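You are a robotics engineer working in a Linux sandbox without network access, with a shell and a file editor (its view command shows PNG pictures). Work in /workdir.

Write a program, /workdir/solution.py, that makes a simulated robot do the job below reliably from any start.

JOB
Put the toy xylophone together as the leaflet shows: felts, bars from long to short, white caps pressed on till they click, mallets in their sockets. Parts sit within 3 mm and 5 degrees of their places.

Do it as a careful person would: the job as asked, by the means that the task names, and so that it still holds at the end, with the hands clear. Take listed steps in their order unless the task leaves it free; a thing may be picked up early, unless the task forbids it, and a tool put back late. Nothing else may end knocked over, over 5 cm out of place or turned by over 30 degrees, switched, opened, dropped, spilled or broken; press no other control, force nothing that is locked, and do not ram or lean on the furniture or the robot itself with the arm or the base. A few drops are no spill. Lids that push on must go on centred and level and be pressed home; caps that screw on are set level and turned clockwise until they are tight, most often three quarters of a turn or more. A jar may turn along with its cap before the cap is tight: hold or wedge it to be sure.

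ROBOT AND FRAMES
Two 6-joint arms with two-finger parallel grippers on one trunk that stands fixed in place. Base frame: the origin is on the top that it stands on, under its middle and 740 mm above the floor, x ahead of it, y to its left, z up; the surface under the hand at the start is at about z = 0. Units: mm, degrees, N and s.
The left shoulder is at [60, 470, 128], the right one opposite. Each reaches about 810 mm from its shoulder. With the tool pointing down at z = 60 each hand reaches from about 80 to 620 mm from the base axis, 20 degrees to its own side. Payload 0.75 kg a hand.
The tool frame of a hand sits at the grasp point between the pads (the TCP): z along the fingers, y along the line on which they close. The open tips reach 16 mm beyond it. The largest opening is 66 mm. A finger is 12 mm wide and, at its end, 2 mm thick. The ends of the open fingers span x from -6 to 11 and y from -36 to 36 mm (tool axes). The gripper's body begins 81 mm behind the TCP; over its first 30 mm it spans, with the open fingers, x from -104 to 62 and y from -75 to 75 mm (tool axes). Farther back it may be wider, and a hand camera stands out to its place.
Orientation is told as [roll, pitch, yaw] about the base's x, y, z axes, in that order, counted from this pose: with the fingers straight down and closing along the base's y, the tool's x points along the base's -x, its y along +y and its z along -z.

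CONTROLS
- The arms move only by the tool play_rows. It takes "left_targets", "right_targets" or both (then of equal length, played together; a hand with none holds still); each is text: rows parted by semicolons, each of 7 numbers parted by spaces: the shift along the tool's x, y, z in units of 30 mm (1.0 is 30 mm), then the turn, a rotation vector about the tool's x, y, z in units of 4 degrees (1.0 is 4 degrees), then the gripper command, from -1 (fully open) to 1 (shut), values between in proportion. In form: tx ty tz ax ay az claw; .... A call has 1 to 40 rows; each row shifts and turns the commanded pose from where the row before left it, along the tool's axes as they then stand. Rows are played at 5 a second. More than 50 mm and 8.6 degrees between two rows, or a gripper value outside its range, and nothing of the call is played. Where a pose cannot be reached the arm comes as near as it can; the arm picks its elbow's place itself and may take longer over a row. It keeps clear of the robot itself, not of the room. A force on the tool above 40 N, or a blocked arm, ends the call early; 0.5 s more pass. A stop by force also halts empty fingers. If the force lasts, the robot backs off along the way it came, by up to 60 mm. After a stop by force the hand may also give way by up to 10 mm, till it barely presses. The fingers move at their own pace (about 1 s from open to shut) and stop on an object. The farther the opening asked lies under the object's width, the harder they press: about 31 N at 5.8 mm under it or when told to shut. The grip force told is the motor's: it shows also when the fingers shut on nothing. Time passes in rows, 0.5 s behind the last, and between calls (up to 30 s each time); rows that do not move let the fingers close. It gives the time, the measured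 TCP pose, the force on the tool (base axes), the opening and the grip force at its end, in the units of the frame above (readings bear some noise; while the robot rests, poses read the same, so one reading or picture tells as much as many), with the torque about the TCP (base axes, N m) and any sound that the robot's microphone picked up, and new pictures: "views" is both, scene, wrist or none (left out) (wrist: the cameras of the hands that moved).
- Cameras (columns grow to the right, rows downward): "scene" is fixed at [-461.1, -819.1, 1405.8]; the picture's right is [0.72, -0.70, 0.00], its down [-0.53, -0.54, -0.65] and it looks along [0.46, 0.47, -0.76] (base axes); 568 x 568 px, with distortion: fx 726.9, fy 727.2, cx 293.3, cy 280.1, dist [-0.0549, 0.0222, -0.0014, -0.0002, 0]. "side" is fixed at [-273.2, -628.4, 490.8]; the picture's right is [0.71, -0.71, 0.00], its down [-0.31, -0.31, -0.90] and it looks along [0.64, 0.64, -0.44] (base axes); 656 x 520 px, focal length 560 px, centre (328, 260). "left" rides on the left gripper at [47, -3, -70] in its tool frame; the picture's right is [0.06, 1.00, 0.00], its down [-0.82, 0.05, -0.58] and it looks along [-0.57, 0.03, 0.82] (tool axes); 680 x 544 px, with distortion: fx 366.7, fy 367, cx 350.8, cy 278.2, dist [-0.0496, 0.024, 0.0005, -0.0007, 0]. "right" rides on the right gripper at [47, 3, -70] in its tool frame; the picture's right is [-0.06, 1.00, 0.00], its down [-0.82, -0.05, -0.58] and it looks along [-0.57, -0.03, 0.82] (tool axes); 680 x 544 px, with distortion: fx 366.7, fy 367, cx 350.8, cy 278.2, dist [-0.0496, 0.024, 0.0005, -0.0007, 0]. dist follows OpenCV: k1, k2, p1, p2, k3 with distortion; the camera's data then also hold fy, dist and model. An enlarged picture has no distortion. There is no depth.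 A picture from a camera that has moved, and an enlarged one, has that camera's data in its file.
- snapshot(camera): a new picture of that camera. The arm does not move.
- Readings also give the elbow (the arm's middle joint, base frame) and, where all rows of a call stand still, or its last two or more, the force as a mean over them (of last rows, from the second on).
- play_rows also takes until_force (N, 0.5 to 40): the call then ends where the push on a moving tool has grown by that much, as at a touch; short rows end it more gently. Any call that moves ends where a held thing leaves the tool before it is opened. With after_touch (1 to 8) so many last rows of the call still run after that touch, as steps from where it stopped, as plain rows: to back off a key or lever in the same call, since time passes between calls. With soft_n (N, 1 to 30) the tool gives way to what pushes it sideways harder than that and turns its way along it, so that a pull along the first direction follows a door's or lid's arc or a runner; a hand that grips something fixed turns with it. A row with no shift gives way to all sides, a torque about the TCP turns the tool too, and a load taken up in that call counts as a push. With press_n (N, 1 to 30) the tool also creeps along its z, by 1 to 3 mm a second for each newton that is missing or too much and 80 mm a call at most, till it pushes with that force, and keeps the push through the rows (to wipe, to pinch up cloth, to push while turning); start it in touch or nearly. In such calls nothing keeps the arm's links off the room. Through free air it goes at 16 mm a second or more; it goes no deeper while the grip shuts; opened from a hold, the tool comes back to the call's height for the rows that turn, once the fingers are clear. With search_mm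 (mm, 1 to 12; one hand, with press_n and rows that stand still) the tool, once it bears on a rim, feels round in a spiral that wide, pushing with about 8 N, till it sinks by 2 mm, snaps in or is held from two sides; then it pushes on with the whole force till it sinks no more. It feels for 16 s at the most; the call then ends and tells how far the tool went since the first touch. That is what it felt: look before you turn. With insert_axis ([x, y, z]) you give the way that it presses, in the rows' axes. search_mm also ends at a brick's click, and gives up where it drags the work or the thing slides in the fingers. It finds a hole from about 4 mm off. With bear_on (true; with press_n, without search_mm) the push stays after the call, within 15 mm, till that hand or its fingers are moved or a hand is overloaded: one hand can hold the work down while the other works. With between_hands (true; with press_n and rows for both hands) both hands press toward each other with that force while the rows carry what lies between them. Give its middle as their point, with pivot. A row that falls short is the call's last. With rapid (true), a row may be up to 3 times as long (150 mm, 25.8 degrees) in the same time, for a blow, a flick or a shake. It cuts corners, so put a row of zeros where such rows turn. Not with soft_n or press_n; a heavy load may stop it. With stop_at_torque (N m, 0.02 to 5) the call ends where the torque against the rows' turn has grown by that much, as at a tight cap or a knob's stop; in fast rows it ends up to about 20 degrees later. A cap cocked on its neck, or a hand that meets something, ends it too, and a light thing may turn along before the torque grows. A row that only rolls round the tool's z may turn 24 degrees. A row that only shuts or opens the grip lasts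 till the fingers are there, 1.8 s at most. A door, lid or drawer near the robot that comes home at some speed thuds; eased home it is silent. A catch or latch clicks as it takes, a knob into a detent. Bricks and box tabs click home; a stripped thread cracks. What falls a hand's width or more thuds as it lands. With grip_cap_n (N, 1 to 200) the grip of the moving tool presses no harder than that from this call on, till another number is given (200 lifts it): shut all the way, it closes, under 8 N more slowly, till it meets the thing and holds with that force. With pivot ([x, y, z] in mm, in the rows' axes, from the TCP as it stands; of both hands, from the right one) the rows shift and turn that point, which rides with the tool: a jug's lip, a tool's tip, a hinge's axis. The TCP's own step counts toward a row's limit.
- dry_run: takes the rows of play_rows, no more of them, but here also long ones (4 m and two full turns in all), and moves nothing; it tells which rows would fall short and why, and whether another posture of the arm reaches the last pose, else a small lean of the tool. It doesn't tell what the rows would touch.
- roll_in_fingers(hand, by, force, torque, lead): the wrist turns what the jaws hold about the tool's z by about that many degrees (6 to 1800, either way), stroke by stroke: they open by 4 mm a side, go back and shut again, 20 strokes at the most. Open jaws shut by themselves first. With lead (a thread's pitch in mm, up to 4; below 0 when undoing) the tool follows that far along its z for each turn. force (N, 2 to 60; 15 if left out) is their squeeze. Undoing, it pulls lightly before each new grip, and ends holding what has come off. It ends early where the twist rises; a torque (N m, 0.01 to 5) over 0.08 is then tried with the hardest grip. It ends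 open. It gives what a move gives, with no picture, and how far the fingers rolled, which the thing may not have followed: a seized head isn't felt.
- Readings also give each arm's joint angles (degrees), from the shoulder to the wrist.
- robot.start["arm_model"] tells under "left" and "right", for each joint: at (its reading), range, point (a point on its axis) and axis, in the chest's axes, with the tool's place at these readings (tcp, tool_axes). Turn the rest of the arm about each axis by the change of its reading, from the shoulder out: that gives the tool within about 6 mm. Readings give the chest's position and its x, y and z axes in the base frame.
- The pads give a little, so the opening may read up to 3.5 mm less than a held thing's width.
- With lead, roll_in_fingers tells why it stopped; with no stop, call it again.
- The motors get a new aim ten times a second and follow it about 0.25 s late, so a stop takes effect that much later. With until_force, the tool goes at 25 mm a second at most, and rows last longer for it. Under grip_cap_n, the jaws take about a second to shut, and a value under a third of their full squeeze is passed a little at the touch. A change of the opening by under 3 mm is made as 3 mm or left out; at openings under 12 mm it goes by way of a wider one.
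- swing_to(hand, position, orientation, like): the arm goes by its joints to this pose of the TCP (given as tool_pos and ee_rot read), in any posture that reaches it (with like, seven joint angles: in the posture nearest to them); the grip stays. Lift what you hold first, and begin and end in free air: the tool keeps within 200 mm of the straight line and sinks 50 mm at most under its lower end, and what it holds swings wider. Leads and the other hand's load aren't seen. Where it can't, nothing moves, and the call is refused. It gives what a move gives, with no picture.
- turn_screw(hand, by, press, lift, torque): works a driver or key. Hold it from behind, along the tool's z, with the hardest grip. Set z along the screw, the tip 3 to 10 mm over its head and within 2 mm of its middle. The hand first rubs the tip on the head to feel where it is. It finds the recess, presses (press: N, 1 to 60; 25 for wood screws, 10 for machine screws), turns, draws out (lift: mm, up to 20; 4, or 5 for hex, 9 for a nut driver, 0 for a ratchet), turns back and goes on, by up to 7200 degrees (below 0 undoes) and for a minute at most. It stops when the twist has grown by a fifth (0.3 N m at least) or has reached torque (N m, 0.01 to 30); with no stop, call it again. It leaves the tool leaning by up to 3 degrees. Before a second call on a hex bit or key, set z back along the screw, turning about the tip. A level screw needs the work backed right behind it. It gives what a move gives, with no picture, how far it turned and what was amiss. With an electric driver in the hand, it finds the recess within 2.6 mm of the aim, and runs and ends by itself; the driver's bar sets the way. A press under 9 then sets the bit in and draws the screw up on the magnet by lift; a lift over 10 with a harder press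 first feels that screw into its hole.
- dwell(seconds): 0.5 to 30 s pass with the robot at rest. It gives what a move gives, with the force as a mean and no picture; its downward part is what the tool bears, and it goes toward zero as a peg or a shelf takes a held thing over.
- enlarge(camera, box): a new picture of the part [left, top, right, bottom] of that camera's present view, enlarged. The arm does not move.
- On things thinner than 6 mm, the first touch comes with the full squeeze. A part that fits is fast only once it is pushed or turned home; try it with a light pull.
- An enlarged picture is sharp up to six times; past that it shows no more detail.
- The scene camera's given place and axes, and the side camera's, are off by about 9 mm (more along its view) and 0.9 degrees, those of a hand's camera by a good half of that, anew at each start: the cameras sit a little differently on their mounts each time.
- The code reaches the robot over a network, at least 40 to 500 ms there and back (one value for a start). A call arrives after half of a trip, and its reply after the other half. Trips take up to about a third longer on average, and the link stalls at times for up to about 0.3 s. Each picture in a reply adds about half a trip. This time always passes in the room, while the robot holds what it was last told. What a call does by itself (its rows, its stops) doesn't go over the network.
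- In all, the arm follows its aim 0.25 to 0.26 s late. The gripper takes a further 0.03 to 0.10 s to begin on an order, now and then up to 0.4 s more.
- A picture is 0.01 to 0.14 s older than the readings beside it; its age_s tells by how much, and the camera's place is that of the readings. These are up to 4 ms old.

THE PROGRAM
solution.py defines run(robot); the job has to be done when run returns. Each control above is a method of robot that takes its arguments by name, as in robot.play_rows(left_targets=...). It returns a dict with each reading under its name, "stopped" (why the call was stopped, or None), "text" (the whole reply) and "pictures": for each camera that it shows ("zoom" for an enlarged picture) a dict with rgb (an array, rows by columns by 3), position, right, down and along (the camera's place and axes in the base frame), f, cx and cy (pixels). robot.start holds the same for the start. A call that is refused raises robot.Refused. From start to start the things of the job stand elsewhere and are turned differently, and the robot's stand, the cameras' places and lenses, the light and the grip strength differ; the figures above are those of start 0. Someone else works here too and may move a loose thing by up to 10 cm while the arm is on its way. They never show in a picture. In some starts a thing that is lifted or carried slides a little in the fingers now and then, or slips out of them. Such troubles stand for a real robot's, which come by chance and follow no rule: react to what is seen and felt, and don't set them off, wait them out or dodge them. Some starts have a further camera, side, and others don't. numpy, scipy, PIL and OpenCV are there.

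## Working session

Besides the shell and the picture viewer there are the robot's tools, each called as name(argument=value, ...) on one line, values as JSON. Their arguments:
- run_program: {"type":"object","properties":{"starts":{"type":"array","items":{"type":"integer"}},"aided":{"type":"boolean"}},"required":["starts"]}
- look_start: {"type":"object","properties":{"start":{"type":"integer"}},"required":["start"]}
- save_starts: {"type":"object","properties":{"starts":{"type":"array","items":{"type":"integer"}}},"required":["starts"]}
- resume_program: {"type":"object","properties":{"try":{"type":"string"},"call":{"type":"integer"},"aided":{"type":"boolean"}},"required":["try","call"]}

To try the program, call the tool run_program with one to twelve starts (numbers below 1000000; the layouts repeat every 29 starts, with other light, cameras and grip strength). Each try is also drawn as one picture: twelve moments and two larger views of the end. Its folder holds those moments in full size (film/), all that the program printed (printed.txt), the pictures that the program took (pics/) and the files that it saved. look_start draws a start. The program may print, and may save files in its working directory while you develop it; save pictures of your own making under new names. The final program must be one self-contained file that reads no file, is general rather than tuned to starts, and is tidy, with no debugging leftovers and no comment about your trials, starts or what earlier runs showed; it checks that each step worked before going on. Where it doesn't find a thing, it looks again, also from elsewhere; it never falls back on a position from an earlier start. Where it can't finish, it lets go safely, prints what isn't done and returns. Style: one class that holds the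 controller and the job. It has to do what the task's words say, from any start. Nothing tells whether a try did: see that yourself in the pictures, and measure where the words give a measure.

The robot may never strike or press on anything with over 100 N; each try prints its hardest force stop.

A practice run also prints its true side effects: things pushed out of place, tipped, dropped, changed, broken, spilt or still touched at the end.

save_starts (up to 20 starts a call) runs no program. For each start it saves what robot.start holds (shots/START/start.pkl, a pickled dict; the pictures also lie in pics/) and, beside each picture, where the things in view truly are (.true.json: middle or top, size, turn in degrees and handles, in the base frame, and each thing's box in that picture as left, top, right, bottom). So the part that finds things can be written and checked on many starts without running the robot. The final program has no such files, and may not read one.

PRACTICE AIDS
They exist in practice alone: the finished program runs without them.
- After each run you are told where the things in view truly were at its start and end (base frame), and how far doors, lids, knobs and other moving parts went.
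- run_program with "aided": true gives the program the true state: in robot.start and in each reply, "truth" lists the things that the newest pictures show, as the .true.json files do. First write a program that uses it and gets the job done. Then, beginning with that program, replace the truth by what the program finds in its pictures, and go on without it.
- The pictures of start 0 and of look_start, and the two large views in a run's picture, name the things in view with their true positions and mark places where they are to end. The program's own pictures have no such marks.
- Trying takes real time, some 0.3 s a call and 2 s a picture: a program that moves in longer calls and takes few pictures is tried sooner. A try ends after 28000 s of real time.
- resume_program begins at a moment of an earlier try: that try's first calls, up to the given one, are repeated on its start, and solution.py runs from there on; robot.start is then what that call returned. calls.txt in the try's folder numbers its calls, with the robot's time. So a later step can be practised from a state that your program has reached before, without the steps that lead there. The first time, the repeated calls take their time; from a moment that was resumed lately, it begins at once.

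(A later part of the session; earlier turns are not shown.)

```bash
cd /workdir && ls && wc -l src/*.py && cat build.sh && cat src/g_steps.py
```

```text
__pycache__
ba0.py
ba1.pkl
ba1.py
ba2.py
build.sh
c1.py
c2.pkl
c2.py
c3.pkl
c3.py
c4.py
cal16.pkl
dv.py
e1.py
e10.py
e11.py
e12.py
e2.py
e3.py
e4.py
e5.py
e6.py
e7.py
e8.py
e9.py
ed.py
fm.py
g.pkl
geo.py
kin.py
leaf16.pkl
lib0.py
lib1.py
lib2.py
mont.py
pics
plot.py
runs
shots
solution.py
src
start0
t1.py
t10.py
t11.py
t12.py
t2.py
t3.py
t4.py
t5.py
t6.py
t7.py
t8.py
t9.py
v
vw.py
  163 src/a_geometry.py
  111 src/b_parts.py
  116 src/c_arm.py
  255 src/d_vision.py
   89 src/dev.py
  325 src/e_job.py
  114 src/f_plan.py
  245 src/g_steps.py
    4 src/h_run.py
 1422 total
#!/bin/bash
# build.sh [STOP [RESUME [extra.py]]]   |   build.sh final
cd /workdir
if [ "$1" = final ]; then cat src/[a-h]_*.py > solution.py
else (cat src/[a-h]_*.py; echo; echo "STOP=${1:-99}; RESUME='$2'"; cat src/dev.py $3) > solution.py; fi
python -m py_compile solution.py

    # ------------------------------------------------------------ measuring at close range

    def see_loose(self, hand, part):
        """Looks at a loose part again; tells how far it lies from where it was thought to be."""
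        before, lying = part.at, part.at[2, 3] < part.height + 3
        turns, shifts = ((0.4, 0.4, 3), (6, 6, 1.0)) if lying else ((2, 2, 3), (6, 6, 3))
        found = self.spot(self.look(hand), part, doubt(before, flat(*before[:3, 3]), turns, shifts))
        if not found:
            part.lost = True
            raise RuntimeError("it is not where it was")
        part.at = found.at
        return norm(put(before, part.balls[:, :3]) - put(part.at, part.balls[:, :3])).max()

    def see_frame(self, view, held=()):
        """The frame's pose as this view has it, which takes up the arm's remaining error."""
        at = self.frame.at
        spread = doubt(at, view.eye, 0.25, 2) + doubt(at, at, (0, 0, 0.4), (1.5, 1.5, 0))
        found = self.spot(view, self.built(0.5), spread, held)
        if not found:
            return None
        spread = found.spread + doubt(found.at, found.at, 0.15, 0.7)
        found = fit(view, self.built(0).shape, found.at, spread, self.solids(self.frame) + list(held), WIDE[3:])
        self.frame.at = flat(*found.at[:2, 3], 0, heading(found.at))
        return found.at

    def see_held(self, view):
        """Measures how the part sits in the fingers; gives its solids."""
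        held, tool = self.held, self.tool(view.hand)
        at, tips, others = tool @ held.at, tool @ pose(place=TIP), self.solids()
        found = fit(view, held.part.shape, at, doubt(at, tips, (0.7, 1.5, 0.7), (1.5, 1.2, 1.0)), others)
        for swung in (0, -10, 10, -22, 22) if found.share < LOCKED + 0.1 else (0,):
            guess = tips @ pose(rot(y=swung * DEG)) @ inv(tips) @ at
            slid = fit(view, held.part.shape, guess, doubt(guess, tips, (1.5, 6, 1.5), (6, 1.2, 4)), others, WIDE)
            found = slid if slid.share > found.share + 0.03 else found
        if found.share < LOCKED - 0.1:
            raise RuntimeError("it cannot be made out in the fingers")
        held.at = inv(tool) @ found.at
        return [placed(found.at, faces) for faces in held.part.shape.solids]

    def holding(self, hand, part):
        return abs(self.opening(hand) - part.width + 1.2) < 3

    def seated(self, part, seat):
        """Whether the part's last seen pose is this seat, or as good as it."""
        marks = np.r_[part.balls[:, :3], [part.lead]]
        return any(norm(put(part.at, marks) - put(seat @ turn, marks)).max() < 3.5 for turn in part.turns)

    def check(self, hand, part):
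        """Looks whether the part that was just let go sits in its place."""
        view = self.look(hand)
        seen = self.see_frame(view)
        if seen is not None:
            guess = seen @ inv(self.frame.at) @ part.at
            found = fit(view, part.shape, guess, doubt(guess, guess, 1.5, 2), self.solids(part))
            part.at = self.frame.at @ inv(seen) @ found.at
            if found.share > LOCKED - 0.05 and self.seated(part, self.seat(part)):
                return
        part.lost = True
        raise RuntimeError("it is not seen in its place")

    # ------------------------------------------------------------ handling

    def fetch(self, part):
        """Grips a part and lifts it; gives the plan for carrying it."""
        for _ in range(6):
            way = self.plan(part)
            hand, grip = way.hand, inv(part.at) @ way.tool
            self.engage(hand)
            self.travel(hand, way.tool @ flat(z=-LOOK_BACK))
            if self.see_loose(hand, part) > 14:
                continue
            self.grip(hand, part.gape)
            self.move(hand, shifted(part.at @ grip, z=HOVER))
            if self.see_loose(hand, part) < 7:
                break
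            self.rise(hand, 60)
        else:
            raise RuntimeError("it does not stay in one place")
        if self.glide(hand, part.at @ grip, TIP) > 3:
            raise RuntimeError("the fingers do not get down to it")
        self.grip(hand, 0)
        if not self.holding(hand, part):
            raise RuntimeError("the fingers did not close on it")
        off = (inv(self.tool(hand)) @ part.at - inv(grip))[:3, 3]
        self.held, part.lost = Item(hand=hand, part=part, at=shifted(inv(grip), off[0], 0, off[2])), True
        self.rise(hand, 70)
        return way

    def release(self, at):
        """Lets go of the held part, which rests at this pose, and draws the hand back."""
        hand, part = self.held.hand, self.held.part
        self.held, part.at, part.lost = None, at, False
        self.grip(hand, part.width + 9)
        if part.kind == "mallet" and at[2, 0] > 0.7:
            start = self.tool(hand)
            for back in (25, 60):
                self.move(hand, start @ flat(z=-back))
        else:
            self.rise(hand, 20)
            self.rise(hand, 55)
        self.grip(hand, 66)

    def put_down(self, stops):
        """Lays the held part on the table, at the first of these stops that the hand can reach."""
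        hand, part = self.held.hand, self.held.part
        solids = self.room + self.solids()
        tools = (self.access(hand, part, stop, inv(self.held.at), solids, False)[1] for stop in stops)
        tool = next((tool for tool in tools if tool is not None), None)
        if tool is None:
            raise RuntimeError("there is no room to put it down")
        at = tool @ self.held.at
        self.travel(hand, shifted(tool, z=HOVER + 10))
        self.see_held(self.look(hand))
        self.glide(hand, shifted(at @ inv(self.held.at), z=-4), self.held.at[:3, 3], 9, 2.5)
        self.release(at)

    def set_in(self):
        """Lowers the held part onto its pins or into its socket and lets go of it."""
        hand, part = self.held.hand, self.held.part
        seat, misses, above = None, 0, part.entry + HOVER
        for _ in range(12):
            if seat is None:
                _, tool = self.access(hand, part, self.seat(part), inv(self.held.at), self.room + self.solids(), False)
                if tool is None:
                    raise RuntimeError("it cannot be brought to its place in this grip")
                seat = inv(self.frame.at) @ tool @ self.held.at
                self.travel(hand, shifted(tool, z=above))
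            view = self.look(hand)
            seen = self.see_frame(view, self.see_held(view))
            if seen is None:
                self.search(self.frame)
                seat = None
                continue
            goal = seen @ seat @ inv(self.held.at)
            off = norm(untwist(inv(self.tool(hand)) @ shifted(goal, z=above)) * np.repeat((200, 1), 3))
            if off > 40:
                seat = None
            elif off > 16:
                self.move(hand, shifted(goal, z=above))
            else:
                aside = (0, 0, 1.3, -1.3, 2.6, -2.6)[misses] * unit(goal[:2, 0] + goal[:2, 2] * np.sign(goal[2, 0]))
                if self.lower_in(hand, part, shifted(goal, *aside)):
                    return self.release(self.frame.at @ seat)
                misses += 1
                self.move(hand, shifted(self.tool(hand), z=12))
                self.move(hand, shifted(goal, z=above))
                if misses > 5:
                    break
        raise RuntimeError("it does not go on")

    def lower_in(self, hand, part, goal):
        """Tells whether the part went on; a cap is also pressed till it clicks."""
        lead = put(self.held.at, part.lead)
        height = self.glide(hand, goal, lead, part.entry)
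        if part.kind == "cap" and height < part.entry - 3.5 and not self.clicked:
            self.glide(hand, shifted(goal, z=-6), lead, 12, 30)
        part.clicked = self.clicked
        return height < (part.entry - 3.5 if part.kind == "cap" else 7.5) or self.clicked

    def push_home(self, part):
        """Presses a cap that sits on its pin with the tips of the shut fingers, till it clicks."""
        solids, top = self.room + self.solids(part), self.seat(part) @ flat(z=7)
        ways = [(*self.access(hand, part, top, grasp(0, abs(lean) / 12, lean), solids, False), hand)
                for hand in HANDS for lean in (0, 15, -15, 30, -30)]
        _, tool, hand = min(ways, key=lambda way: way[0])
        if tool is None:
            raise RuntimeError("neither hand can press it")
        grip = inv(self.frame.at) @ tool
        self.engage(hand)
        self.travel(hand, shifted(tool, z=HOVER + 10))
        seen = self.see_frame(self.look(hand))
        if seen is None:
            raise RuntimeError("the frame is not where it was")
        self.grip(hand, 0)
        self.glide(hand, shifted(seen @ grip, z=-4), TIP, 14, 30)
        part.clicked = self.clicked
        self.rise(hand, 60)
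        self.grip(hand, 66)
        if not part.clicked:
            raise RuntimeError("it does not click")

    # ------------------------------------------------------------ the steps

    def advance(self, part):
        """Brings a part one carry nearer to its place."""
        if part.lost:
            self.search(part)
        if not self.seated(part, self.seat(part)) or part.kind == "cap" and part.pushed:
            way, part.pushed = self.fetch(part), False
            if way.stop is not None:
                return self.put_down([way.stop])
            self.set_in()
            self.check(way.hand, part)
        if part.kind == "cap" and not part.clicked:
            part.pushed = True
            self.push_home(part)
        part.done = True

    def recover(self):
        """After a mishap: lays down what is still held, and brings the hand up, open."""
        hand, held = self.working, self.held
        if held and self.holding(hand, held.part):
            self.rise(hand, 60)
            held.part.at = self.tool(hand) @ held.at
            return self.put_down(self.stops(held.part, self.room + self.solids(), 600))
        if held:
            self.held, held.part.at = None, flat(*put(self.tool(hand), TIP)[:2], held.part.height)
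        self.grip(hand, max(30, min(66, self.opening(hand) + 10)))
        self.rise(hand, 70)
        self.grip(hand, 66)

    def install(self, part):
        """Tries till the part sits in its place; tells whether it does."""
        troubles = 0
        for _ in range(20):
            try:
                if troubles or self.held:
                    self.recover()
                self.advance(part)
                troubles = 0
            except RuntimeError as trouble:
                print(f"{part.name}: {trouble}")
                troubles += 1
            if part.done or troubles > 5:
                break
        return part.done

    def withdraw(self):
        """Ends with both hands empty and clear of the work."""
        for step in (self.recover,) * bool(self.held) + (self.park,):
            try:
                step()
            except RuntimeError as trouble:
                print(f"on withdrawing: {trouble}")

    def work(self):
        try:
            self.survey()
            all(self.install(part) for part in self.parts)
        except RuntimeError as trouble:
            print(f"survey: {trouble}")
        self.withdraw()
        left = [part.name for part in self.parts if not part.done]
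        print("Not done: " + ", ".join(left) if left else "The xylophone is put together.")
```

```bash
cd /workdir && cat src/e_job.py
```

```text
# ---------------------------------------------------------------- the job

LOCKED = 0.6            # the share of an outline that must match in a picture
LOOK_BACK, HOVER = 95.0, 30.0
AREA = ((-80, -540), (780, 780))


class Assembler:
    """Drives both arms and builds the xylophone. A step that goes wrong raises RuntimeError."""

    def __init__(self, robot):
        self.robot, self.reading = robot, robot.start
        self.errors = {hand: np.zeros(12) for hand in HANDS}
        self.aim = {hand: self.joints(hand) for hand in HANDS}
        self.claw = {hand: -1.0 for hand in HANDS}
        self.usual_tone = {}
        self.frame, self.leaflet = frame(), leaflet()
        self.parts = ([felt(i) for i in range(2)] + [bar(i) for i in range(8)]
                      + [cap(i) for i in range(8)] + [mallet(i) for i in range(2)])
        self.room, self.open_table = own_body(), None
        self.working, self.held, self.clicked = HANDS[0], None, False

    # ------------------------------------------------------------ readings and motion

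    def act(self, control, **arguments):
        try:
            self.reading = getattr(self.robot, control)(**arguments)
        except self.robot.Refused as refusal:
            raise RuntimeError(f"refused: {refusal}") from None
        self.clicked |= any(sound in str(self.reading.get("heard")) for sound in ("snap", "click"))
        if self.reading["stopped"]:
            self.aim = {hand: self.joints(hand) for hand in HANDS}
            raise RuntimeError(f"stopped: {self.reading['stopped']}")

    def joints(self, hand):
        turn = Rotation.from_euler("xyz", self.reading[hand + "_ee_rot"], degrees=True).as_matrix()
        q = backward(hand, pose(turn @ DOWN, self.reading[hand + "_tool_pos"]))
        return np.delete(self.reading[hand + "_joint angles"], 2) * mirror(hand) * DEG if q is None else q

    def tool(self, hand):
        """Where the tool truly is."""
        return forward(hand, self.joints(hand) + self.errors[hand][:6])

    def opening(self, hand):
        return self.reading[hand + "_grip_width"]

    def posture(self, hand, tool):
        q = backward(hand, tool)
        if q is None:
            raise RuntimeError("out of reach")
        return q

    def swing(self, hand, q):
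        """Commands the joints, as they read, to q."""
        tool = forward(hand, q)
        angles = Rotation.from_matrix(tool[:3, :3] @ DOWN).as_euler("xyz", degrees=True)
        self.aim[hand] = q
        self.act("swing_to", hand=hand, position=tool[:3, 3].tolist(), orientation=angles.tolist(),
                 like=np.insert(q * mirror(hand) / DEG, 2, 0).tolist())

    def reach(self, hand, q):
        """Brings the joints truly to q, allowing for their offsets and friction."""
        q = q - self.errors[hand][:6]
        self.swing(hand, q + trailing(hand, q, q - self.joints(hand)))

    def move(self, hand, tool):
        self.reach(hand, self.posture(hand, tool))

    def travel(self, hand, tool):
        """Goes to a pose of the tool by a way that is free."""
        here = self.joints(hand) + self.errors[hand][:6]
        for goal in self.route(hand, here, self.posture(hand, tool)):
            pieces = int(abs((goal - here) / (30, 30, 30, 50, 40, 100)).max() / DEG) + 1
            for q in np.linspace(here, goal, pieces + 1)[1:]:
                self.reach(hand, q)
            here = goal

    def rise(self, hand, height):
        """Goes straight up from where the tool is, as far as it can."""
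        start = self.tool(hand)
        for step in np.linspace(0, height, int(height / 45) + 2)[1:]:
            q = backward(hand, shifted(start, z=step))
            if q is not None:
                self.reach(hand, q)

    def glide(self, hand, goal, lead, entry=0.0, give=4.5):
        """Lowers the tool in short steps, keeping its lead point on the line down to the goal.

        Below the height entry it stops at a click, or where it trails the command by give more
        than in free air; it then takes the push off. Gives the height at which it ended.
        """
        q = self.posture(hand, goal)
        lag = trailing(hand, q, q - self.posture(hand, shifted(goal, z=8))) - self.errors[hand][:6]
        target = put(goal, lead)
        level = height = put(self.tool(hand), lead)[2] - target[2]
        bias, easy, turn, slack, self.clicked = np.zeros(2), np.zeros(2), np.eye(3), 0.0, False

        def command(aside, up):
            aim = pose(turn @ goal[:3, :3], target + (*aside, up)) @ inv(pose(place=lead))
            self.swing(hand, self.posture(hand, aim) + lag)
            return self.tool(hand)

        while height > 0.4:
            level -= min(max(height, 1), np.clip(min(abs(height - entry), height + 3) / 2.5, 2, 6))
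            tool = command(bias, level)
            miss = put(tool, lead) - target
            height = miss[2]
            held_up, free = height - level - slack, height > entry + 1.5
            if held_up > (12 if free else give) or self.clicked or norm(self.reading[hand + "_force"]) > 33:
                command(easy, height - slack)
                break
            if free and (held_up < 2.5 or height > entry + 12):
                slack = height - level
                turn = rot(*0.5 * Rotation.from_matrix(goal[:3, :3] @ tool[:3, :3].T).as_rotvec()) @ turn
            bias = bias - (0.5 if height > entry - 2 else 0.3) * miss[:2]
            easy = bias if held_up < 2 else easy
        return height

    def grip(self, hand, opening):
        self.claw[hand] = 1 - opening / 33
        self.act("play_rows", **{hand + "_targets": ";".join([f"0 0 0 0 0 0 {self.claw[hand]:.3f}"] * 3)})

    def park(self):
        self.travel(self.working, pose(DOWN, (280, 440 * SIDE[self.working], 300)))

    def engage(self, hand):
        """Gives the work to one hand; the other one waits at its side of the table."""
        if self.working != hand:
            self.park()
        self.working = hand

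    # ------------------------------------------------------------ seeing

    def look(self, hand):
        picture = self.robot.snapshot(camera=hand)["pictures"][hand]
        rgb, q = np.asarray(picture["rgb"]), self.joints(hand)
        axes = Rotation.from_matrix(np.array([picture["right"], picture["down"], picture["along"]]).T)
        view = Item(hand=hand, q=q, rgb=rgb, raw=tones(rgb), opening=self.opening(hand),
                    mount=inv(forward(hand, q)) @ pose(axes.as_matrix(), picture["position"]),
                    focal=np.array([picture["f"], picture.get("fy", picture["f"])]),
                    centre=np.array([picture["cx"], picture["cy"]]) - 0.5, dist=picture.get("dist", [0] * 5),
                    lab=cv2.GaussianBlur(cv2.cvtColor(np.float32(rgb) / 255, cv2.COLOR_RGB2Lab), (0, 0), 0.7))
        return self.settle(view)

    def settle(self, view):
        """Brings a view up to date with what is known of its camera."""
        errors = self.errors[view.hand]
        view.eye, view.free = true_eye(view, errors), free_pixels(view, view.mount @ twist(errors[6:]))
        if view.hand in self.usual_tone:
            view.tone = view.raw - table_tone(view, self.usual_tone[view.hand])
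        return view

    def pan(self, hand, place, yaws):
        """Pictures all round from one place above the table."""
        views = []
        for yaw in yaws:
            self.travel(hand, pose(rot(z=-SIDE[hand] * yaw * DEG) @ DOWN, place))
            views.append(self.look(hand))
        return views

    def survey(self):
        """Looks over the whole table, calibrates the arms and finds everything."""
        views = []
        for hand in HANDS:
            self.travel(hand, pose(DOWN, (290, 300 * SIDE[hand], 330)))
        for hand in HANDS:
            own = self.pan(hand, (290, 300 * SIDE[hand], 330), range(-100, 201, 50))
            self.usual_tone[hand] = np.median([view.raw[:150:3, ::3] for view in own], (0, 1, 2))
            views += [self.settle(view) for view in own]
        sights = self.first_sights(views)
        self.map_room(views)
        self.working = HANDS[1]
        for hand in HANDS:
            self.engage(hand)
            for tool in self.viewpoints(hand, self.frame.at, 110, 160, 7):
                self.travel(hand, tool)
                view = self.look(hand)
                found = self.spot(view, self.frame, doubt(self.frame.at, view.eye, 1.0, 6))
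                if found:
                    sights.append((view, found))
            self.calibrate(sights, views)
        self.find_parts(views + [self.settle(view) for view, _ in sights], self.map_room(views))

    def first_sights(self, views):
        """Finds the frame in the pictures of the uncalibrated cameras, and calibrates on them."""
        for rough in matches(chart(views, *AREA), self.frame, 3, 0.1):
            middle, sights = rough.at[:2, 3], []
            for view in views:
                if in_sight(view, put(inv(view.eye) @ flat(*middle), circle(80, 10))).mean() > 0.35:
                    for match in matches(chart([view], middle - 260, middle + 260), self.frame, 1, 0.1):
                        found = pinned(view, self.frame, match.at, doubt(match.at, match.at, 3, 12))
                        sights += [(view, found)] * int(found.share > LOCKED + 0.03)
            if sights:
                self.calibrate(sights, views)
                return sights
        raise RuntimeError("the frame is not in sight")

    def calibrate(self, sights, views):
        """Fits both arms to the sights of the frame, leaving out those that disagree."""
        while True:
            last = sights[-1][1].at
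            self.errors, self.frame.at, misfits = calibrated(sights, flat(*last[:2, 3], 0, heading(last)))
            if misfits.max() < 8 or len(sights) < 3:
                break
            del sights[misfits.argmax()]
        for view in views:
            self.settle(view)

    def map_room(self, views):
        """Finds the leaflet and the ends of the table; gives the chart of what lies between."""
        plan, sheet, found = chart(views, *AREA), self.leaflet, []
        for match in matches(plan, sheet, 3):
            guess = match.at if match.at[:2, 1] @ match.at[:2, 3] > 0 else match.at @ flat(yaw=np.pi)
            for view in sorted(views, key=lambda one: -len(outline_points(one, sheet.shape, guess, [])[0]))[:4]:
                seen = fit(view, sheet.shape, guess, doubt(guess, guess, (0.7, 0.7, 4), (20, 12, 3)), [], WIDE)
                found.append((seen.share ** 2 * seen.count * match.score, seen.at))
        self.room = own_body()
        if found:
            sheet.at = max(found, key=lambda item: item[0])[1]
            ends = (-216, 216)
            self.room.append(solid(put(sheet.at, np.r_[corners(ends, (-9, 190), (0,)), corners(ends, (143, 160), (264,))])))
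        plan = chart(views, *AREA, self.room[1:])
        table = cv2.morphologyEx(np.uint8(plan.bare), cv2.MORPH_OPEN, np.ones((15, 15)))
        ahead, left = (plan.low[axis] + CELL * np.flatnonzero(table.sum(axis) * CELL > 200).max() for axis in (0, 1))
        self.room += [np.array([[-1.0, 0, 0, ahead]]), np.array([[0, -1.0, 0, left - 10]]),
                      np.array([[0, 0.7, 0.7, 0.7 * 500]])]
        return plan

    def find_parts(self, views, plan):
        """Gives each part its pose; like parts go to the seats that lie in the same order."""
        for kind, axis in (("felt", 0), ("cap", 1), ("mallet", 0)):
            alike = sorted((part for part in self.parts if part.kind == kind),
                           key=lambda part: self.seat(part)[axis, 3])
            found = sorted(matches(plan, alike[0], len(alike), 0.3), key=lambda match: match.at[axis, 3])
            for part, match in zip(alike, found):
                part.at, part.lost = match.at, False
        for part in self.parts:
            for match in matches(plan, part, 1, 0.35) if part.kind == "bar" else ():
                part.at, part.lost = match.at, False
        table = cv2.medianBlur(np.uint8(plan.bare), 5)
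        for part in self.parts:
            if part.at is not None and part.kind in ("bar", "cap"):
                _, low, high, wide = part.patches[0]
                patch = put(part.at, corners((low - 16, high + 16), (-wide - 16, wide + 16), (0,)))[:, :2]
                cv2.fillConvexPoly(table, cv2.convexHull(np.int32((patch - plan.low) / CELL)), 1)
        self.open_table = cv2.distanceTransform(table, cv2.DIST_L2, 3) * CELL

    def seat(self, part):
        return self.frame.at @ part.seat

    def built(self, weight):
        """The frame with all that sits on it; the weight is that of these parts' edges."""
        seated = [part for part in self.parts if part.done]
        shape = joined(self.frame.shape, *(moved(part.seat, part.shape, weight) for part in seated))
        bars = [(part.patches[0][0], part.seat[0, 3] - 12, part.seat[0, 3] + 12, part.patches[0][2])
                for part in seated if part.kind == "bar"]
        whole = thing("frame", "frame", shape, 0.0, bars[::3] or self.frame.patches)
        whole.at, whole.level = self.frame.at, 45.0 if bars else 9.0
        return whole

    def solids(self, *without):
        """The solids of the frame with what sits on it, and of the loose parts."""
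        things = [part for part in self.parts if not part.lost and not part.done]
        return [placed(item.at, faces) for item in things + [self.built(0)]
                if item.at is not None and item.name not in [other.name for other in without]
                for faces in item.shape.solids]

    def spot(self, view, part, spread, others=()):
        """The part in this picture, at its known pose or else close by; None if it is not there."""
        others = self.solids(part) + list(others)
        guesses, searched = [(part.at, spread, NEAR), (part.at, spread, WIDE)], False
        while guesses:
            guess, spread, rounds = guesses.pop(0)
            found = pinned(view, part, guess, spread, others, rounds)
            if found.share > LOCKED and found.count > 25 and (part.kind == "frame" or coloured(view, part, found.at) > 0.3):
                return found
            if not guesses and not searched:
                middle, searched = part.at[:2, 3], True
                plan = chart([view], middle - 300, middle + 300, self.room[1:], part.level)
                guesses = [(match.at, doubt(match.at, match.at, (1, 1, 4), (8, 8, 3)), WIDE)
                           for match in matches(plan, part, 6)
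                           if norm(match.at[:2, 3] - middle) < 130 and self.unclaimed(part, match.at)]
        return None

    def unclaimed(self, part, at):
        """Whether no like part is known to be at this pose."""
        places = [self.seat(other) if other.done else other.at for other in self.parts
                  if other is not part and other.patches == part.patches and (other.done or not other.lost)]
        return all(norm(at[:2, 3] - place[:2, 3]) > 14 for place in places)

    def search(self, part):
        """Looks for a lost part from all sides around its last place, then over the whole table."""
        if part.at is not None:
            middle = part.at[:2, 3]
            for hand in [self.held.hand] if self.held else sorted(HANDS, key=lambda one: -SIDE[one] * middle[1]):
                views = []
                for tool in self.viewpoints(hand, flat(*middle), 30, 230, 4):
                    self.engage(hand)
                    self.travel(hand, tool)
                    views.append(self.look(hand))
                if views and self.pick_out(part, views, middle - 330, middle + 330):
                    return
        views = []
        for hand in [self.held.hand] if self.held else HANDS:
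            self.engage(hand)
            views += self.pan(hand, (330, 230 * SIDE[hand], 340), range(-100, 201, 50))
        if not self.pick_out(part, views, *AREA):
            raise RuntimeError("it is nowhere to be seen")

    def pick_out(self, part, views, low, high):
        """Finds a part in these views, however it has come to lie; tells whether it did."""
        sought = self.built(0.5) if part is self.frame else part
        others, best = self.solids(part), (0.0, None)
        for level in (sought.level,) if part is self.frame else (9.0, 45.0):
            found = matches(chart(views, low, high, self.room[1:], level), sought, 14 if part.kind == "cap" else 3)
            for match in [match for match in found if self.unclaimed(part, match.at)][:3]:
                place = shifted(match.at, z=0 if part is self.frame else level - 9)
                near = sorted(views, key=lambda view: -len(outline_points(view, sought.shape, place, others)[0]))[:3]
                for guess in postures(sought, place):
                    best = max(best, agreed(near, sought, guess, others), key=lambda one: one[0])
        if best[1] is not None:
            part.at, part.lost = best[1], False
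        return best[1] is not None
```

```bash
cd /workdir && cat src/b_parts.py src/f_plan.py src/dev.py
```

```text
# ---------------------------------------------------------------- the kit

# The frame's x runs from the wide end to the sockets; the caps go on the taller row of pins.
PINS = np.array([[(38 * i - 147, side * (48 - 2.15 * i)) for i in range(8)] for side in (-1, 1)])
PIN_TOPS = (55.0, 49.0)
SOCKETS = ((159, -24), (159, 24))
PLATE_TOP, RAIL_TOP, SOCKET_TOP = 12.3, 29.8, 44.5
BARS = dict(red=170.0, orange=160.4, yellow=151.4, green=147.1,
            teal=138.9, blue=131.1, purple=123.8, pink=120.2)

# The tool's axes when it points down, and the middle of the finger tips in them.
DOWN = np.diag([-1.0, 1, -1])
TIP = np.array([3.3, 0, 16.5])

# Colours as logarithms against the table top: brightness, red over green, green over blue.
COLOURS = dict(table=(0, 0, 0), wood=(0.3, 0.02, 0.19), white=(0.72, -0.19, -0.19), dark=(-1, -0.22, -0.25),
               felt=(-0.24, -0.55, 0.04), red=(-0.18, 0.82, -0.14), orange=(0.05, 0.43, 0.58),
               yellow=(0.2, -0.03, 1.05), green=(0.06, -0.65, 0.24), teal=(0.06, -1.0, -0.26),
               blue=(0.1, -0.4, -0.75), purple=(0.08, 0.18, -0.85), pink=(0.43, 0.34, -0.52))


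def rail(row):
    """The middle of a row of pins, on the table, with x along the row."""
    run = PINS[row, -1] - PINS[row, 0]
    return flat(*PINS[row].mean(0), yaw=np.arctan2(run[1], run[0]))


def frame_shape():
    bends = [circle(10, 0, (x, side * y))[:, :2] for x, y in ((-164, 55.2), (164, 36.4)) for side in (-1, 1)]
    outline = np.concatenate(bends)
    pieces = [prism(outline[ConvexHull(outline).vertices], 0, PLATE_TOP)]
    for row, top in enumerate(PIN_TOPS):
        beam = block(299.4, 18, RAIL_TOP - PLATE_TOP, (0, 0.6))
        pieces.append(moved(shifted(rail(row), z=(RAIL_TOP + PLATE_TOP) / 2), beam))
        pin = joined(lathe([(RAIL_TOP, 2.5), (top - 3, 2.5), (top, 1.3)]), rim(circle(1.3, top), 3.0))
        pieces += [moved(flat(*place), pin) for place in PINS[row]]
    for place in SOCKETS:
        pieces += [lathe([(PLATE_TOP, 11), (SOCKET_TOP, 11)], place),
                   rim(circle(11, SOCKET_TOP, place), 0.5), rim(circle(5.6, SOCKET_TOP, place), 2.0)]
    return joined(*pieces)


def thing(name, kind, shape, height, patches, **more):
    """Patches [colour, from, to, half width] tell how it looks from above, lying along x."""
    return Item(name=name, kind=kind, shape=shape, height=height, patches=patches,
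                at=None, level=9.0, lost=True, clicked=False, pushed=False, done=False, **more)


def frame():
    return thing("frame", "frame", frame_shape(), 0.0, [("wood", -174, 174, 56)])


def leaflet():
    """It stands on its lower edge, along x, and leans back toward y."""
    sheet = moved(pose(rot(x=60 * DEG), (0, -4, 2)) @ flat(y=148.5), block(420, 297, 0.5))
    return thing("leaflet", "leaflet", sheet, 0.0, [("white", -210, 210, 6)])


def grasp(along, depth, lean):
    """The tool in a part's axes, closing along y, with the finger tips at [along, 0, depth]."""
    return pose(rot(y=lean * DEG) @ DOWN, (along, 0, depth)) @ pose(place=-TIP)


def spine(low, high, radius):
    """Balls [x, y, z, radius] that cover a long part."""
    return np.array([(x, 0, 0, radius) for x in np.linspace(low, high, int((high - low) / 12) + 2)])


# A part has a seat in the frame's axes, meets its pins or socket an entry's height above that,
# looks the same after any of its turns, and can be put down in any of its rests.

def felt(row):
    shape = pierced(292, 16, 5, (np.arange(8) - 3.5) * norm(PINS[0, 1] - PINS[0, 0]), 3.65)
    return thing(f"felt {row + 1}", "felt", shape, 12.5, [("felt", -146, 146, 8)], width=16, gape=29,
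                 seat=shifted(rail(row), z=RAIL_TOP + 2.5), entry=PIN_TOPS[row] - RAIL_TOP, lead=(0, 0, 0),
                 turns=[flat(), flat(yaw=np.pi)], rests=[flat(z=2.5)], balls=spine(-140, 140, 8),
                 grasps=[grasp(along, -1.2 + abs(lean) / 13, lean) for along in range(-60, 61, 30)
                         for lean in (-35, -25, -12, 0, 12, 25, 35)])


def bar(index):
    colour, length = list(BARS.items())[index]
    return thing(f"{colour} bar", "bar", pierced(length, 24, 10, PINS[:, index, 1], 3.5), 5.0,
                 [(colour, -length / 2, length / 2, 12)], width=24, gape=40,
                 seat=flat(PINS[0, index, 0], 0, RAIL_TOP + 10, np.pi / 2), entry=PIN_TOPS[0] - RAIL_TOP - 5,
                 lead=(0, 0, 0), turns=[flat(), flat(yaw=np.pi)], rests=[flat(z=5)],
                 balls=spine(8 - length / 2, length / 2 - 8, 12),
                 grasps=[grasp(-6, -1.2 + abs(lean) / 16, lean) for lean in range(-40, 41, 10)])


def cap(index):
    shape = joined(lathe([(-7, 6.87), (5.5, 6.87), (6.55, 6.4), (7, 5.4)]), rim(circle(2.6, -7), 2.0))
    return thing(f"cap {index + 1}", "cap", shape, 7.0, [("white", -7, 7, 7)], width=14, gape=30,
                 seat=flat(*PINS[0, index], 53), entry=PIN_TOPS[0] - 46, lead=(0, 0, -7),
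                 turns=[flat(yaw=yaw * DEG) for yaw in range(0, 360, 15)],
                 rests=[flat(z=7), pose(rot(y=90 * DEG), (0, 0, 7))], balls=np.array([(0, 0, 0, 10.0)]),
                 grasps=[grasp(0, -0.5, lean) for lean in (-135, -45, -30, -15, 0, 15, 30, 45, 135)])


def mallet(index):
    """It lies along x, with the head toward +x and its origin 57 mm from the shaft's end."""
    shaft = lathe([(-57, 4.3), (-56, 5), (73, 5)])
    head = lathe([(73, 8.5), (77, 11), (91, 11), (95, 8.5)])
    return thing(f"mallet {index + 1}", "mallet", moved(pose(rot(y=90 * DEG)), joined(shaft, head)), 15.0,
                 [("wood", -57, 73, 5), ("red", 73, 95, 11)], width=10, gape=24,
                 seat=pose(rot(y=-90 * DEG), (*SOCKETS[index], 70)), entry=SOCKET_TOP - 13,
                 lead=(-57, 0, 0), turns=[pose(rot(x=roll * DEG)) for roll in range(0, 360, 15)],
                 rests=[pose(rot(y=-2.6 * DEG), (0, 0, 7.6))], balls=np.r_[spine(-53, 70, 6), [(84, 0, 0, 14)]],
                 grasps=[flat(yaw=np.pi) @ grasp(0, -3.5, -lean) for lean in (20, 30, 40)])

    # ------------------------------------------------------------ planning

    def carried(self, hand):
        """Balls over the hand and what it holds, in the tool's axes."""
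        balls = hand_balls(round(self.opening(hand)))
        if self.held and self.held.hand == hand:
            own = self.held.part.balls
            balls = np.r_[balls, np.c_[put(self.held.at, own[:, :3]), own[:, 3]]]
        return balls

    def route(self, hand, start, goal):
        """Postures that lead from start to goal with room to spare."""
        balls, solids = self.carried(hand), self.room + self.solids()
        ends = np.minimum(*(clearance(hand, q, balls, solids) for q in (start, goal)))
        chance, detours = np.random.default_rng(0), []
        for q, back, up in product((start, (start + goal) / 2, goal), (0, 70, 160), (40, 100, 180)):
            detours.append(backward(hand, shifted(forward(hand, q), -back * np.cos(q[0]), -back * np.sin(q[0]), up)))
        detours += [start + (goal - start) * chance.random(6) + chance.normal((0, -0.35, 0, 0, 0, 0), 0.22)
                    for _ in range(80)]
        detours = [q for q in detours if q is not None and (LOWEST < q).all() and (q < HIGHEST).all() and q[4] > 0.2]
        for margins in (np.minimum(22, ends - 3), np.minimum(8, ends - 6)):
            def roomy(q):
                return (clearance(hand, q, balls, solids) > margins).all()
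            way = shortest_way([start, goal] + list(filter(roomy, detours)), roomy)
            if way:
                return way
        raise RuntimeError("there is no free way")

    def strain(self, hand, tools, opening, solids):
        """How awkward it is for the hand to work at these poses; infinite if it cannot."""
        tool = tools[0]
        if tool[2, 2] > -np.cos(72 * DEG):
            return np.inf
        postures = [backward(hand, one) for one in tools]
        if any(q is None or (q < LOWEST).any() or (q > HIGHEST).any() for q in postures):
            return np.inf
        span = max(norm(links(hand, q)[2] - shoulder(hand)) for q in postures)
        wrist = min(q[4] for q in postures) / DEG
        if span > 594 or wrist < 14 or np.ptp(postures, axis=0).max() > 1:
            return np.inf
        spare = np.inf
        for q in postures:
            room = clearance(hand, q, hand_balls(opening), solids)
            if room.min() < 0:
                return np.inf
            spare = min(spare, room[1:].min())
        return ((np.arccos(-tool[2, 2]) / (28 * DEG)) ** 2 + 4 * min(tool[2, 0], 0) ** 2 + 6 / (1 + spare / 2)
                + (max(0, span - 520) / 40) ** 2 + (max(0, 32 - wrist) / 8) ** 2)

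    def viewpoints(self, hand, at, length, distance, count):
        """Poses that look at a thing of about this half length, from postures as unlike as can be."""
        chance, solids, choices = np.random.default_rng(1), self.room + self.solids(), []
        for _ in range(600):
            turn = rot(*chance.normal(0, 0.35, 2), 0) @ rot(z=chance.uniform(-np.pi, np.pi)) @ DOWN
            target = put(at, (chance.uniform(-length, length), 0, 30))
            tool = pose(turn, target - turn @ (-20, 0, distance + chance.uniform(-30, 30)))
            if tool[2, 3] > 150 and self.strain(hand, [tool, shifted(tool, 25, z=-25)], 66, solids) < 6:
                choices.append((backward(hand, tool), tool))
        chosen = choices[:1]
        while 0 < len(chosen) < min(count, len(choices)):
            chosen.append(max(choices, key=lambda one: min(norm((one[0] - q) * (2, 2, 2, 2, 2, 1)) for q, _ in chosen)))
        return [tool for _, tool in sorted(chosen, key=lambda one: one[0][5])]

    def access(self, hand, part, at, grip, solids, picking):
        """The least strain, and the tool's pose, with which this grip reaches the part at this pose."""
        best = (np.inf, None)
        for turn in part.turns:
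            tool = at @ turn @ grip
            if abs(tool[2, 1]) < 0.14:
                far = tool @ flat(z=-LOOK_BACK) if picking else shifted(tool, z=part.entry + HOVER + 20)
                tools = [shifted(tool, z=1.5), shifted(tool, z=HOVER), far]
                cost = self.strain(hand, tools, part.gape if picking else part.width + 8, solids)
                best = min(best, (cost + 300 * tool[2, 1] ** 2, tool), key=lambda one: one[0])
        return best

    def plan(self, part):
        """The next carry of a part: hand, pose to grip it, and where to put it (None for its seat)."""
        solids = self.room + self.solids(part)
        ways = {}
        for picking, at in ((True, part.at), (False, self.seat(part))):
            ways[picking] = [Item(hand=hand, grip=grip, tool=tool, cost=cost + (grip[0, 3] / 70) ** 2 / 2)
                             for hand in HANDS for grip in part.grasps
                             for cost, tool in [self.access(hand, part, at, grip, solids, picking)]]
        cost, pick = min(((a.cost + b.cost, a) for a, b in zip(ways[True], ways[False])), key=lambda one: one[0])
        best = Item(cost=cost, hand=pick.hand, tool=pick.tool, stop=None)
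        picks, places = (sorted((way for way in ways[key] if way.cost < np.inf), key=lambda way: way.cost)[:5]
                         for key in (True, False))
        if picks and places and cost > picks[0].cost + places[0].cost + 9:
            for stop in self.stops(part, solids, 60 if cost < np.inf else 400):
                down = [(way.cost + self.access(way.hand, part, stop, way.grip, solids, False)[0], way) for way in picks]
                first, pick = min(down, key=lambda one: one[0])
                if first + places[0].cost + 7 < best.cost:
                    second = min(way.cost + self.access(way.hand, part, stop, way.grip, solids, True)[0] for way in places)
                    if first + second + 7 < best.cost:
                        best = Item(cost=first + second + 7, hand=pick.hand, tool=pick.tool, stop=stop)
                if best.cost < picks[0].cost + places[0].cost + 7 + 1.5 * (2 + 5 * (part.kind == "mallet")):
                    break
        if best.cost == np.inf:
            raise RuntimeError("neither hand can bring it to its place")
        return best

    def stops(self, part, solids, count):
        """Free places on the table where the part can wait for another grip, the handiest first."""
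        yaws = (0,) if part.kind == "cap" and part.at[2, 2] > 0 else range(0, 360 if part.kind != "bar" else 180, 30)
        places = sorted(product(range(110, 460, 25), range(-250, 251, 25)), key=lambda xy: np.hypot(xy[0] - 190, xy[1] * 1.5))
        for place, yaw in product(places, yaws):
            at = flat(*place, yaw=yaw * DEG) @ part.rests[-1 if part.at[2, 2] < 0 else 0]
            points = put(at, part.balls[:, :3])
            cells = np.int32((points[:, :2] - AREA[0]) / CELL).clip(0)
            room = np.minimum(self.open_table[cells[:, 1], cells[:, 0]], gaps(points, solids[1:]).min(1))
            if (room - part.balls[:, 3]).min() > 18 and count > 0:
                count -= 1
                yield at


# ======================================================================== dev only
import pickle, time, traceback, sys
np.set_printoptions(precision=1, suppress=True, linewidth=200)
_fit = fit
LOG = open('log.txt', 'w', buffering=1)
def log(*a): print(*a, file=LOG)
def fit(view, shape, guess, spread, others=(), rounds=NEAR):
    r = _fit(view, shape, guess, spread, others, rounds)
    if hasattr(view, 'n') and not getattr(view, 'quiet', 0):
        d = untwist(inv(guess) @ r.at); sd = np.sqrt(np.diag(r.spread))
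        log('   fit', view.n, 'frame' if len(shape.solids) > 9 else 'part ', len(rounds), 'share %.2f n %d' % (r.share, r.count), 'd', d[:3] / DEG, d[3:], 'sd', np.array2string(np.r_[sd[:3] / DEG, sd[3:]], precision=2))
        view.fits.append((shape, r.at, list(others), r.share, guess, spread))
    return r
class Dev(Assembler):
    calls = 0; pics = 0; last = None; trace = None
    def act(self, control, **a):
        self.calls += 1
        try: Assembler.act(self, control, **a)
        finally:
            r = self.reading; extra = {k: v for k, v in r.items() if v and not k.startswith(('left_', 'right_', 'chest')) and k not in ('t', 'text', 'pictures') and 'joints allow' not in k}
            if extra: log('   EXTRA', self.calls, extra)
            if control != 'swing_to':
                h = self.working or 'left'; log('   %d %s' % (self.calls, control), 'claw %.2f' % self.claw[h], 'w', r[h + '_grip_width'], 'F', r[h + '_force'], self.tool(h)[:3, 3])
            if self.trace is not None: self.trace.append((self.tool(a['hand']), self.aim[a['hand']], self.joints(a['hand']), r[a['hand'] + '_force']))
    def flush(self):
        v = self.last
        if v is not None:
            d = {k: x for k, x in vars(v).items() if k not in ('raw', 'lab', 'tone', 'rgb', 'free')}; d['usual'] = self.usual_tone.get(v.hand); d['errors'] = self.errors[v.hand]
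            pickle.dump({k: [(vars(f[0]),) + f[1:] for f in x] if k == 'fits' else x for k, x in d.items()}, open('p%03d.pkl' % v.n, 'wb')); cv2.imwrite('p%03d.png' % v.n, v.rgb[:, :, ::-1])
        self.last = None
    def look(self, hand):
        self.flush(); self.calls += 1; self.pics += 1
        v = Assembler.look(self, hand); v.n = self.pics; v.fits = []; v.quiet = self.open_table is None; self.last = v
        return v
    def glide(self, hand, goal, lead, entry=0.0, *a, **k):
        self.trace = []
        try: return Assembler.glide(self, hand, goal, lead, entry, *a, **k)
        finally:
            T, self.trace = self.trace, None
            E = np.array([put(t[0], lead) - put(goal, lead) for t in T]); C = np.array([put(forward(hand, t[1] + self.errors[hand][:6]), lead) - put(goal, lead) for t in T])
            if len(T):
                i = np.argmin(abs(E[:, 2] - entry)); ang = Rotation.from_matrix(T[i][0][:3, :3] @ goal[:3, :3].T).as_rotvec() / DEG
                log('   glide', hand, goal[:3, 3], 'entry %.0f end %.1f' % (entry, E[-1, 2]), 'miss', E[i, :2], 'ang', np.array2string(ang, precision=2), 'q', T[i][2] / DEG)
                log('      z ', E[:, 2]); log('      lag', E[:, 2] - C[:, 2]); log('      xy', norm(E[:, :2])); log('      Fz', np.array([t[3][2] for t in T]))
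                pickle.dump((hand, goal, entry, lead, self.errors[hand], T), open('g%04d.pkl' % self.calls, 'wb'))
    def plan(self, part):
        w = Assembler.plan(self, part); log('  plan', part.name, w.hand, 'cost %.1f lean %.0f' % (w.cost, np.arccos(-w.tool[2, 2]) / DEG), 'at', part.at[:3, 3], 'stop', None if w.stop is None else w.stop[:3, 3]); return w
    def calibrate(self, sights, views):
        n = len(sights); Assembler.calibrate(self, sights, views)
        log('calib', n, len(sights), self.frame.at[:2, 3], '%.2f' % (heading(self.frame.at) / DEG), *[np.r_[e[:9] / DEG, e[9:]] for e in self.errors.values()])
    def check(self, hand, part):
        try: Assembler.check(self, hand, part)
        finally: log('  check', part.name, not part.lost, part.clicked)
    def advance(self, part):
        try: Assembler.advance(self, part)
        except RuntimeError as e: log('TROUBLE', part.name, 'call', self.calls, 'pic', self.pics, e); self.save('t%04d' % self.calls); raise
    def recover(self):
        log('  recover', bool(self.held), self.opening(self.working), self.tool(self.working)[:3, 3])
        try: Assembler.recover(self)
        except RuntimeError as e: log('TROUBLE in recover', 'call', self.calls, 'pic', self.pics, e); raise
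    def pick_out(self, part, views, *a):
        for v in views: v.quiet = 1
        r = Assembler.pick_out(self, part, views, *a); log('  pick_out', part.name, [v.n for v in views], r, None if part.at is None else (part.at[:3, 3], part.at[2, :3]))
        if r: views[-1].fits.append((part.shape, part.at, [], 0, None, None))
        return r
    def push_home(self, part): log('  push_home', part.name); Assembler.push_home(self, part)
    def save(self, name):
        self.flush(); pickle.dump({k: v for k, v in vars(self).items() if k not in ('robot', 'reading')}, open(name + '.pkl', 'wb'))
    def install(self, part):
        i = [p is part for p in self.parts].index(True)
        if part.done: return True
        if i >= STOP: raise SystemExit
        self.save('s%02d' % i); log('PART', i, part.name, 'call', self.calls, 't', self.reading['t'], time.strftime('%X'))
        return Assembler.install(self, part)
    def survey(self):
        if RESUME:
            d = pickle.load(open('/workdir/runs/' + RESUME + '.pkl', 'rb')); fresh = self.parts; vars(self).update(d)
            for p, f in zip(self.parts, fresh): vars(p).update({k: v for k, v in vars(f).items() if k not in ('at', 'done', 'lost', 'clicked', 'pushed')})
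            return
        Assembler.survey(self); log('survey', [(p.name, None if p.at is None else p.at[:2, 3].round()) for p in self.parts], self.room[-3][0, 3], self.room[-2][0, 3])
def print(*a, file=LOG): __builtins__['print'](*a, file=file) if isinstance(__builtins__, dict) else __builtins__.print(*a, file=file)
def run(robot):
    job = Dev(robot)
    try: job.work()
    except SystemExit: pass
    except Exception: log(traceback.format_exc())
    job.save('send'); log('END call', job.calls, 'done', sum(p.done for p in job.parts)); print('done', sum(p.done for p in job.parts), file=sys.stdout)
```

```bash
cd /workdir && ./build.sh && wc -l solution.py
```

```text
1424 solution.py
```

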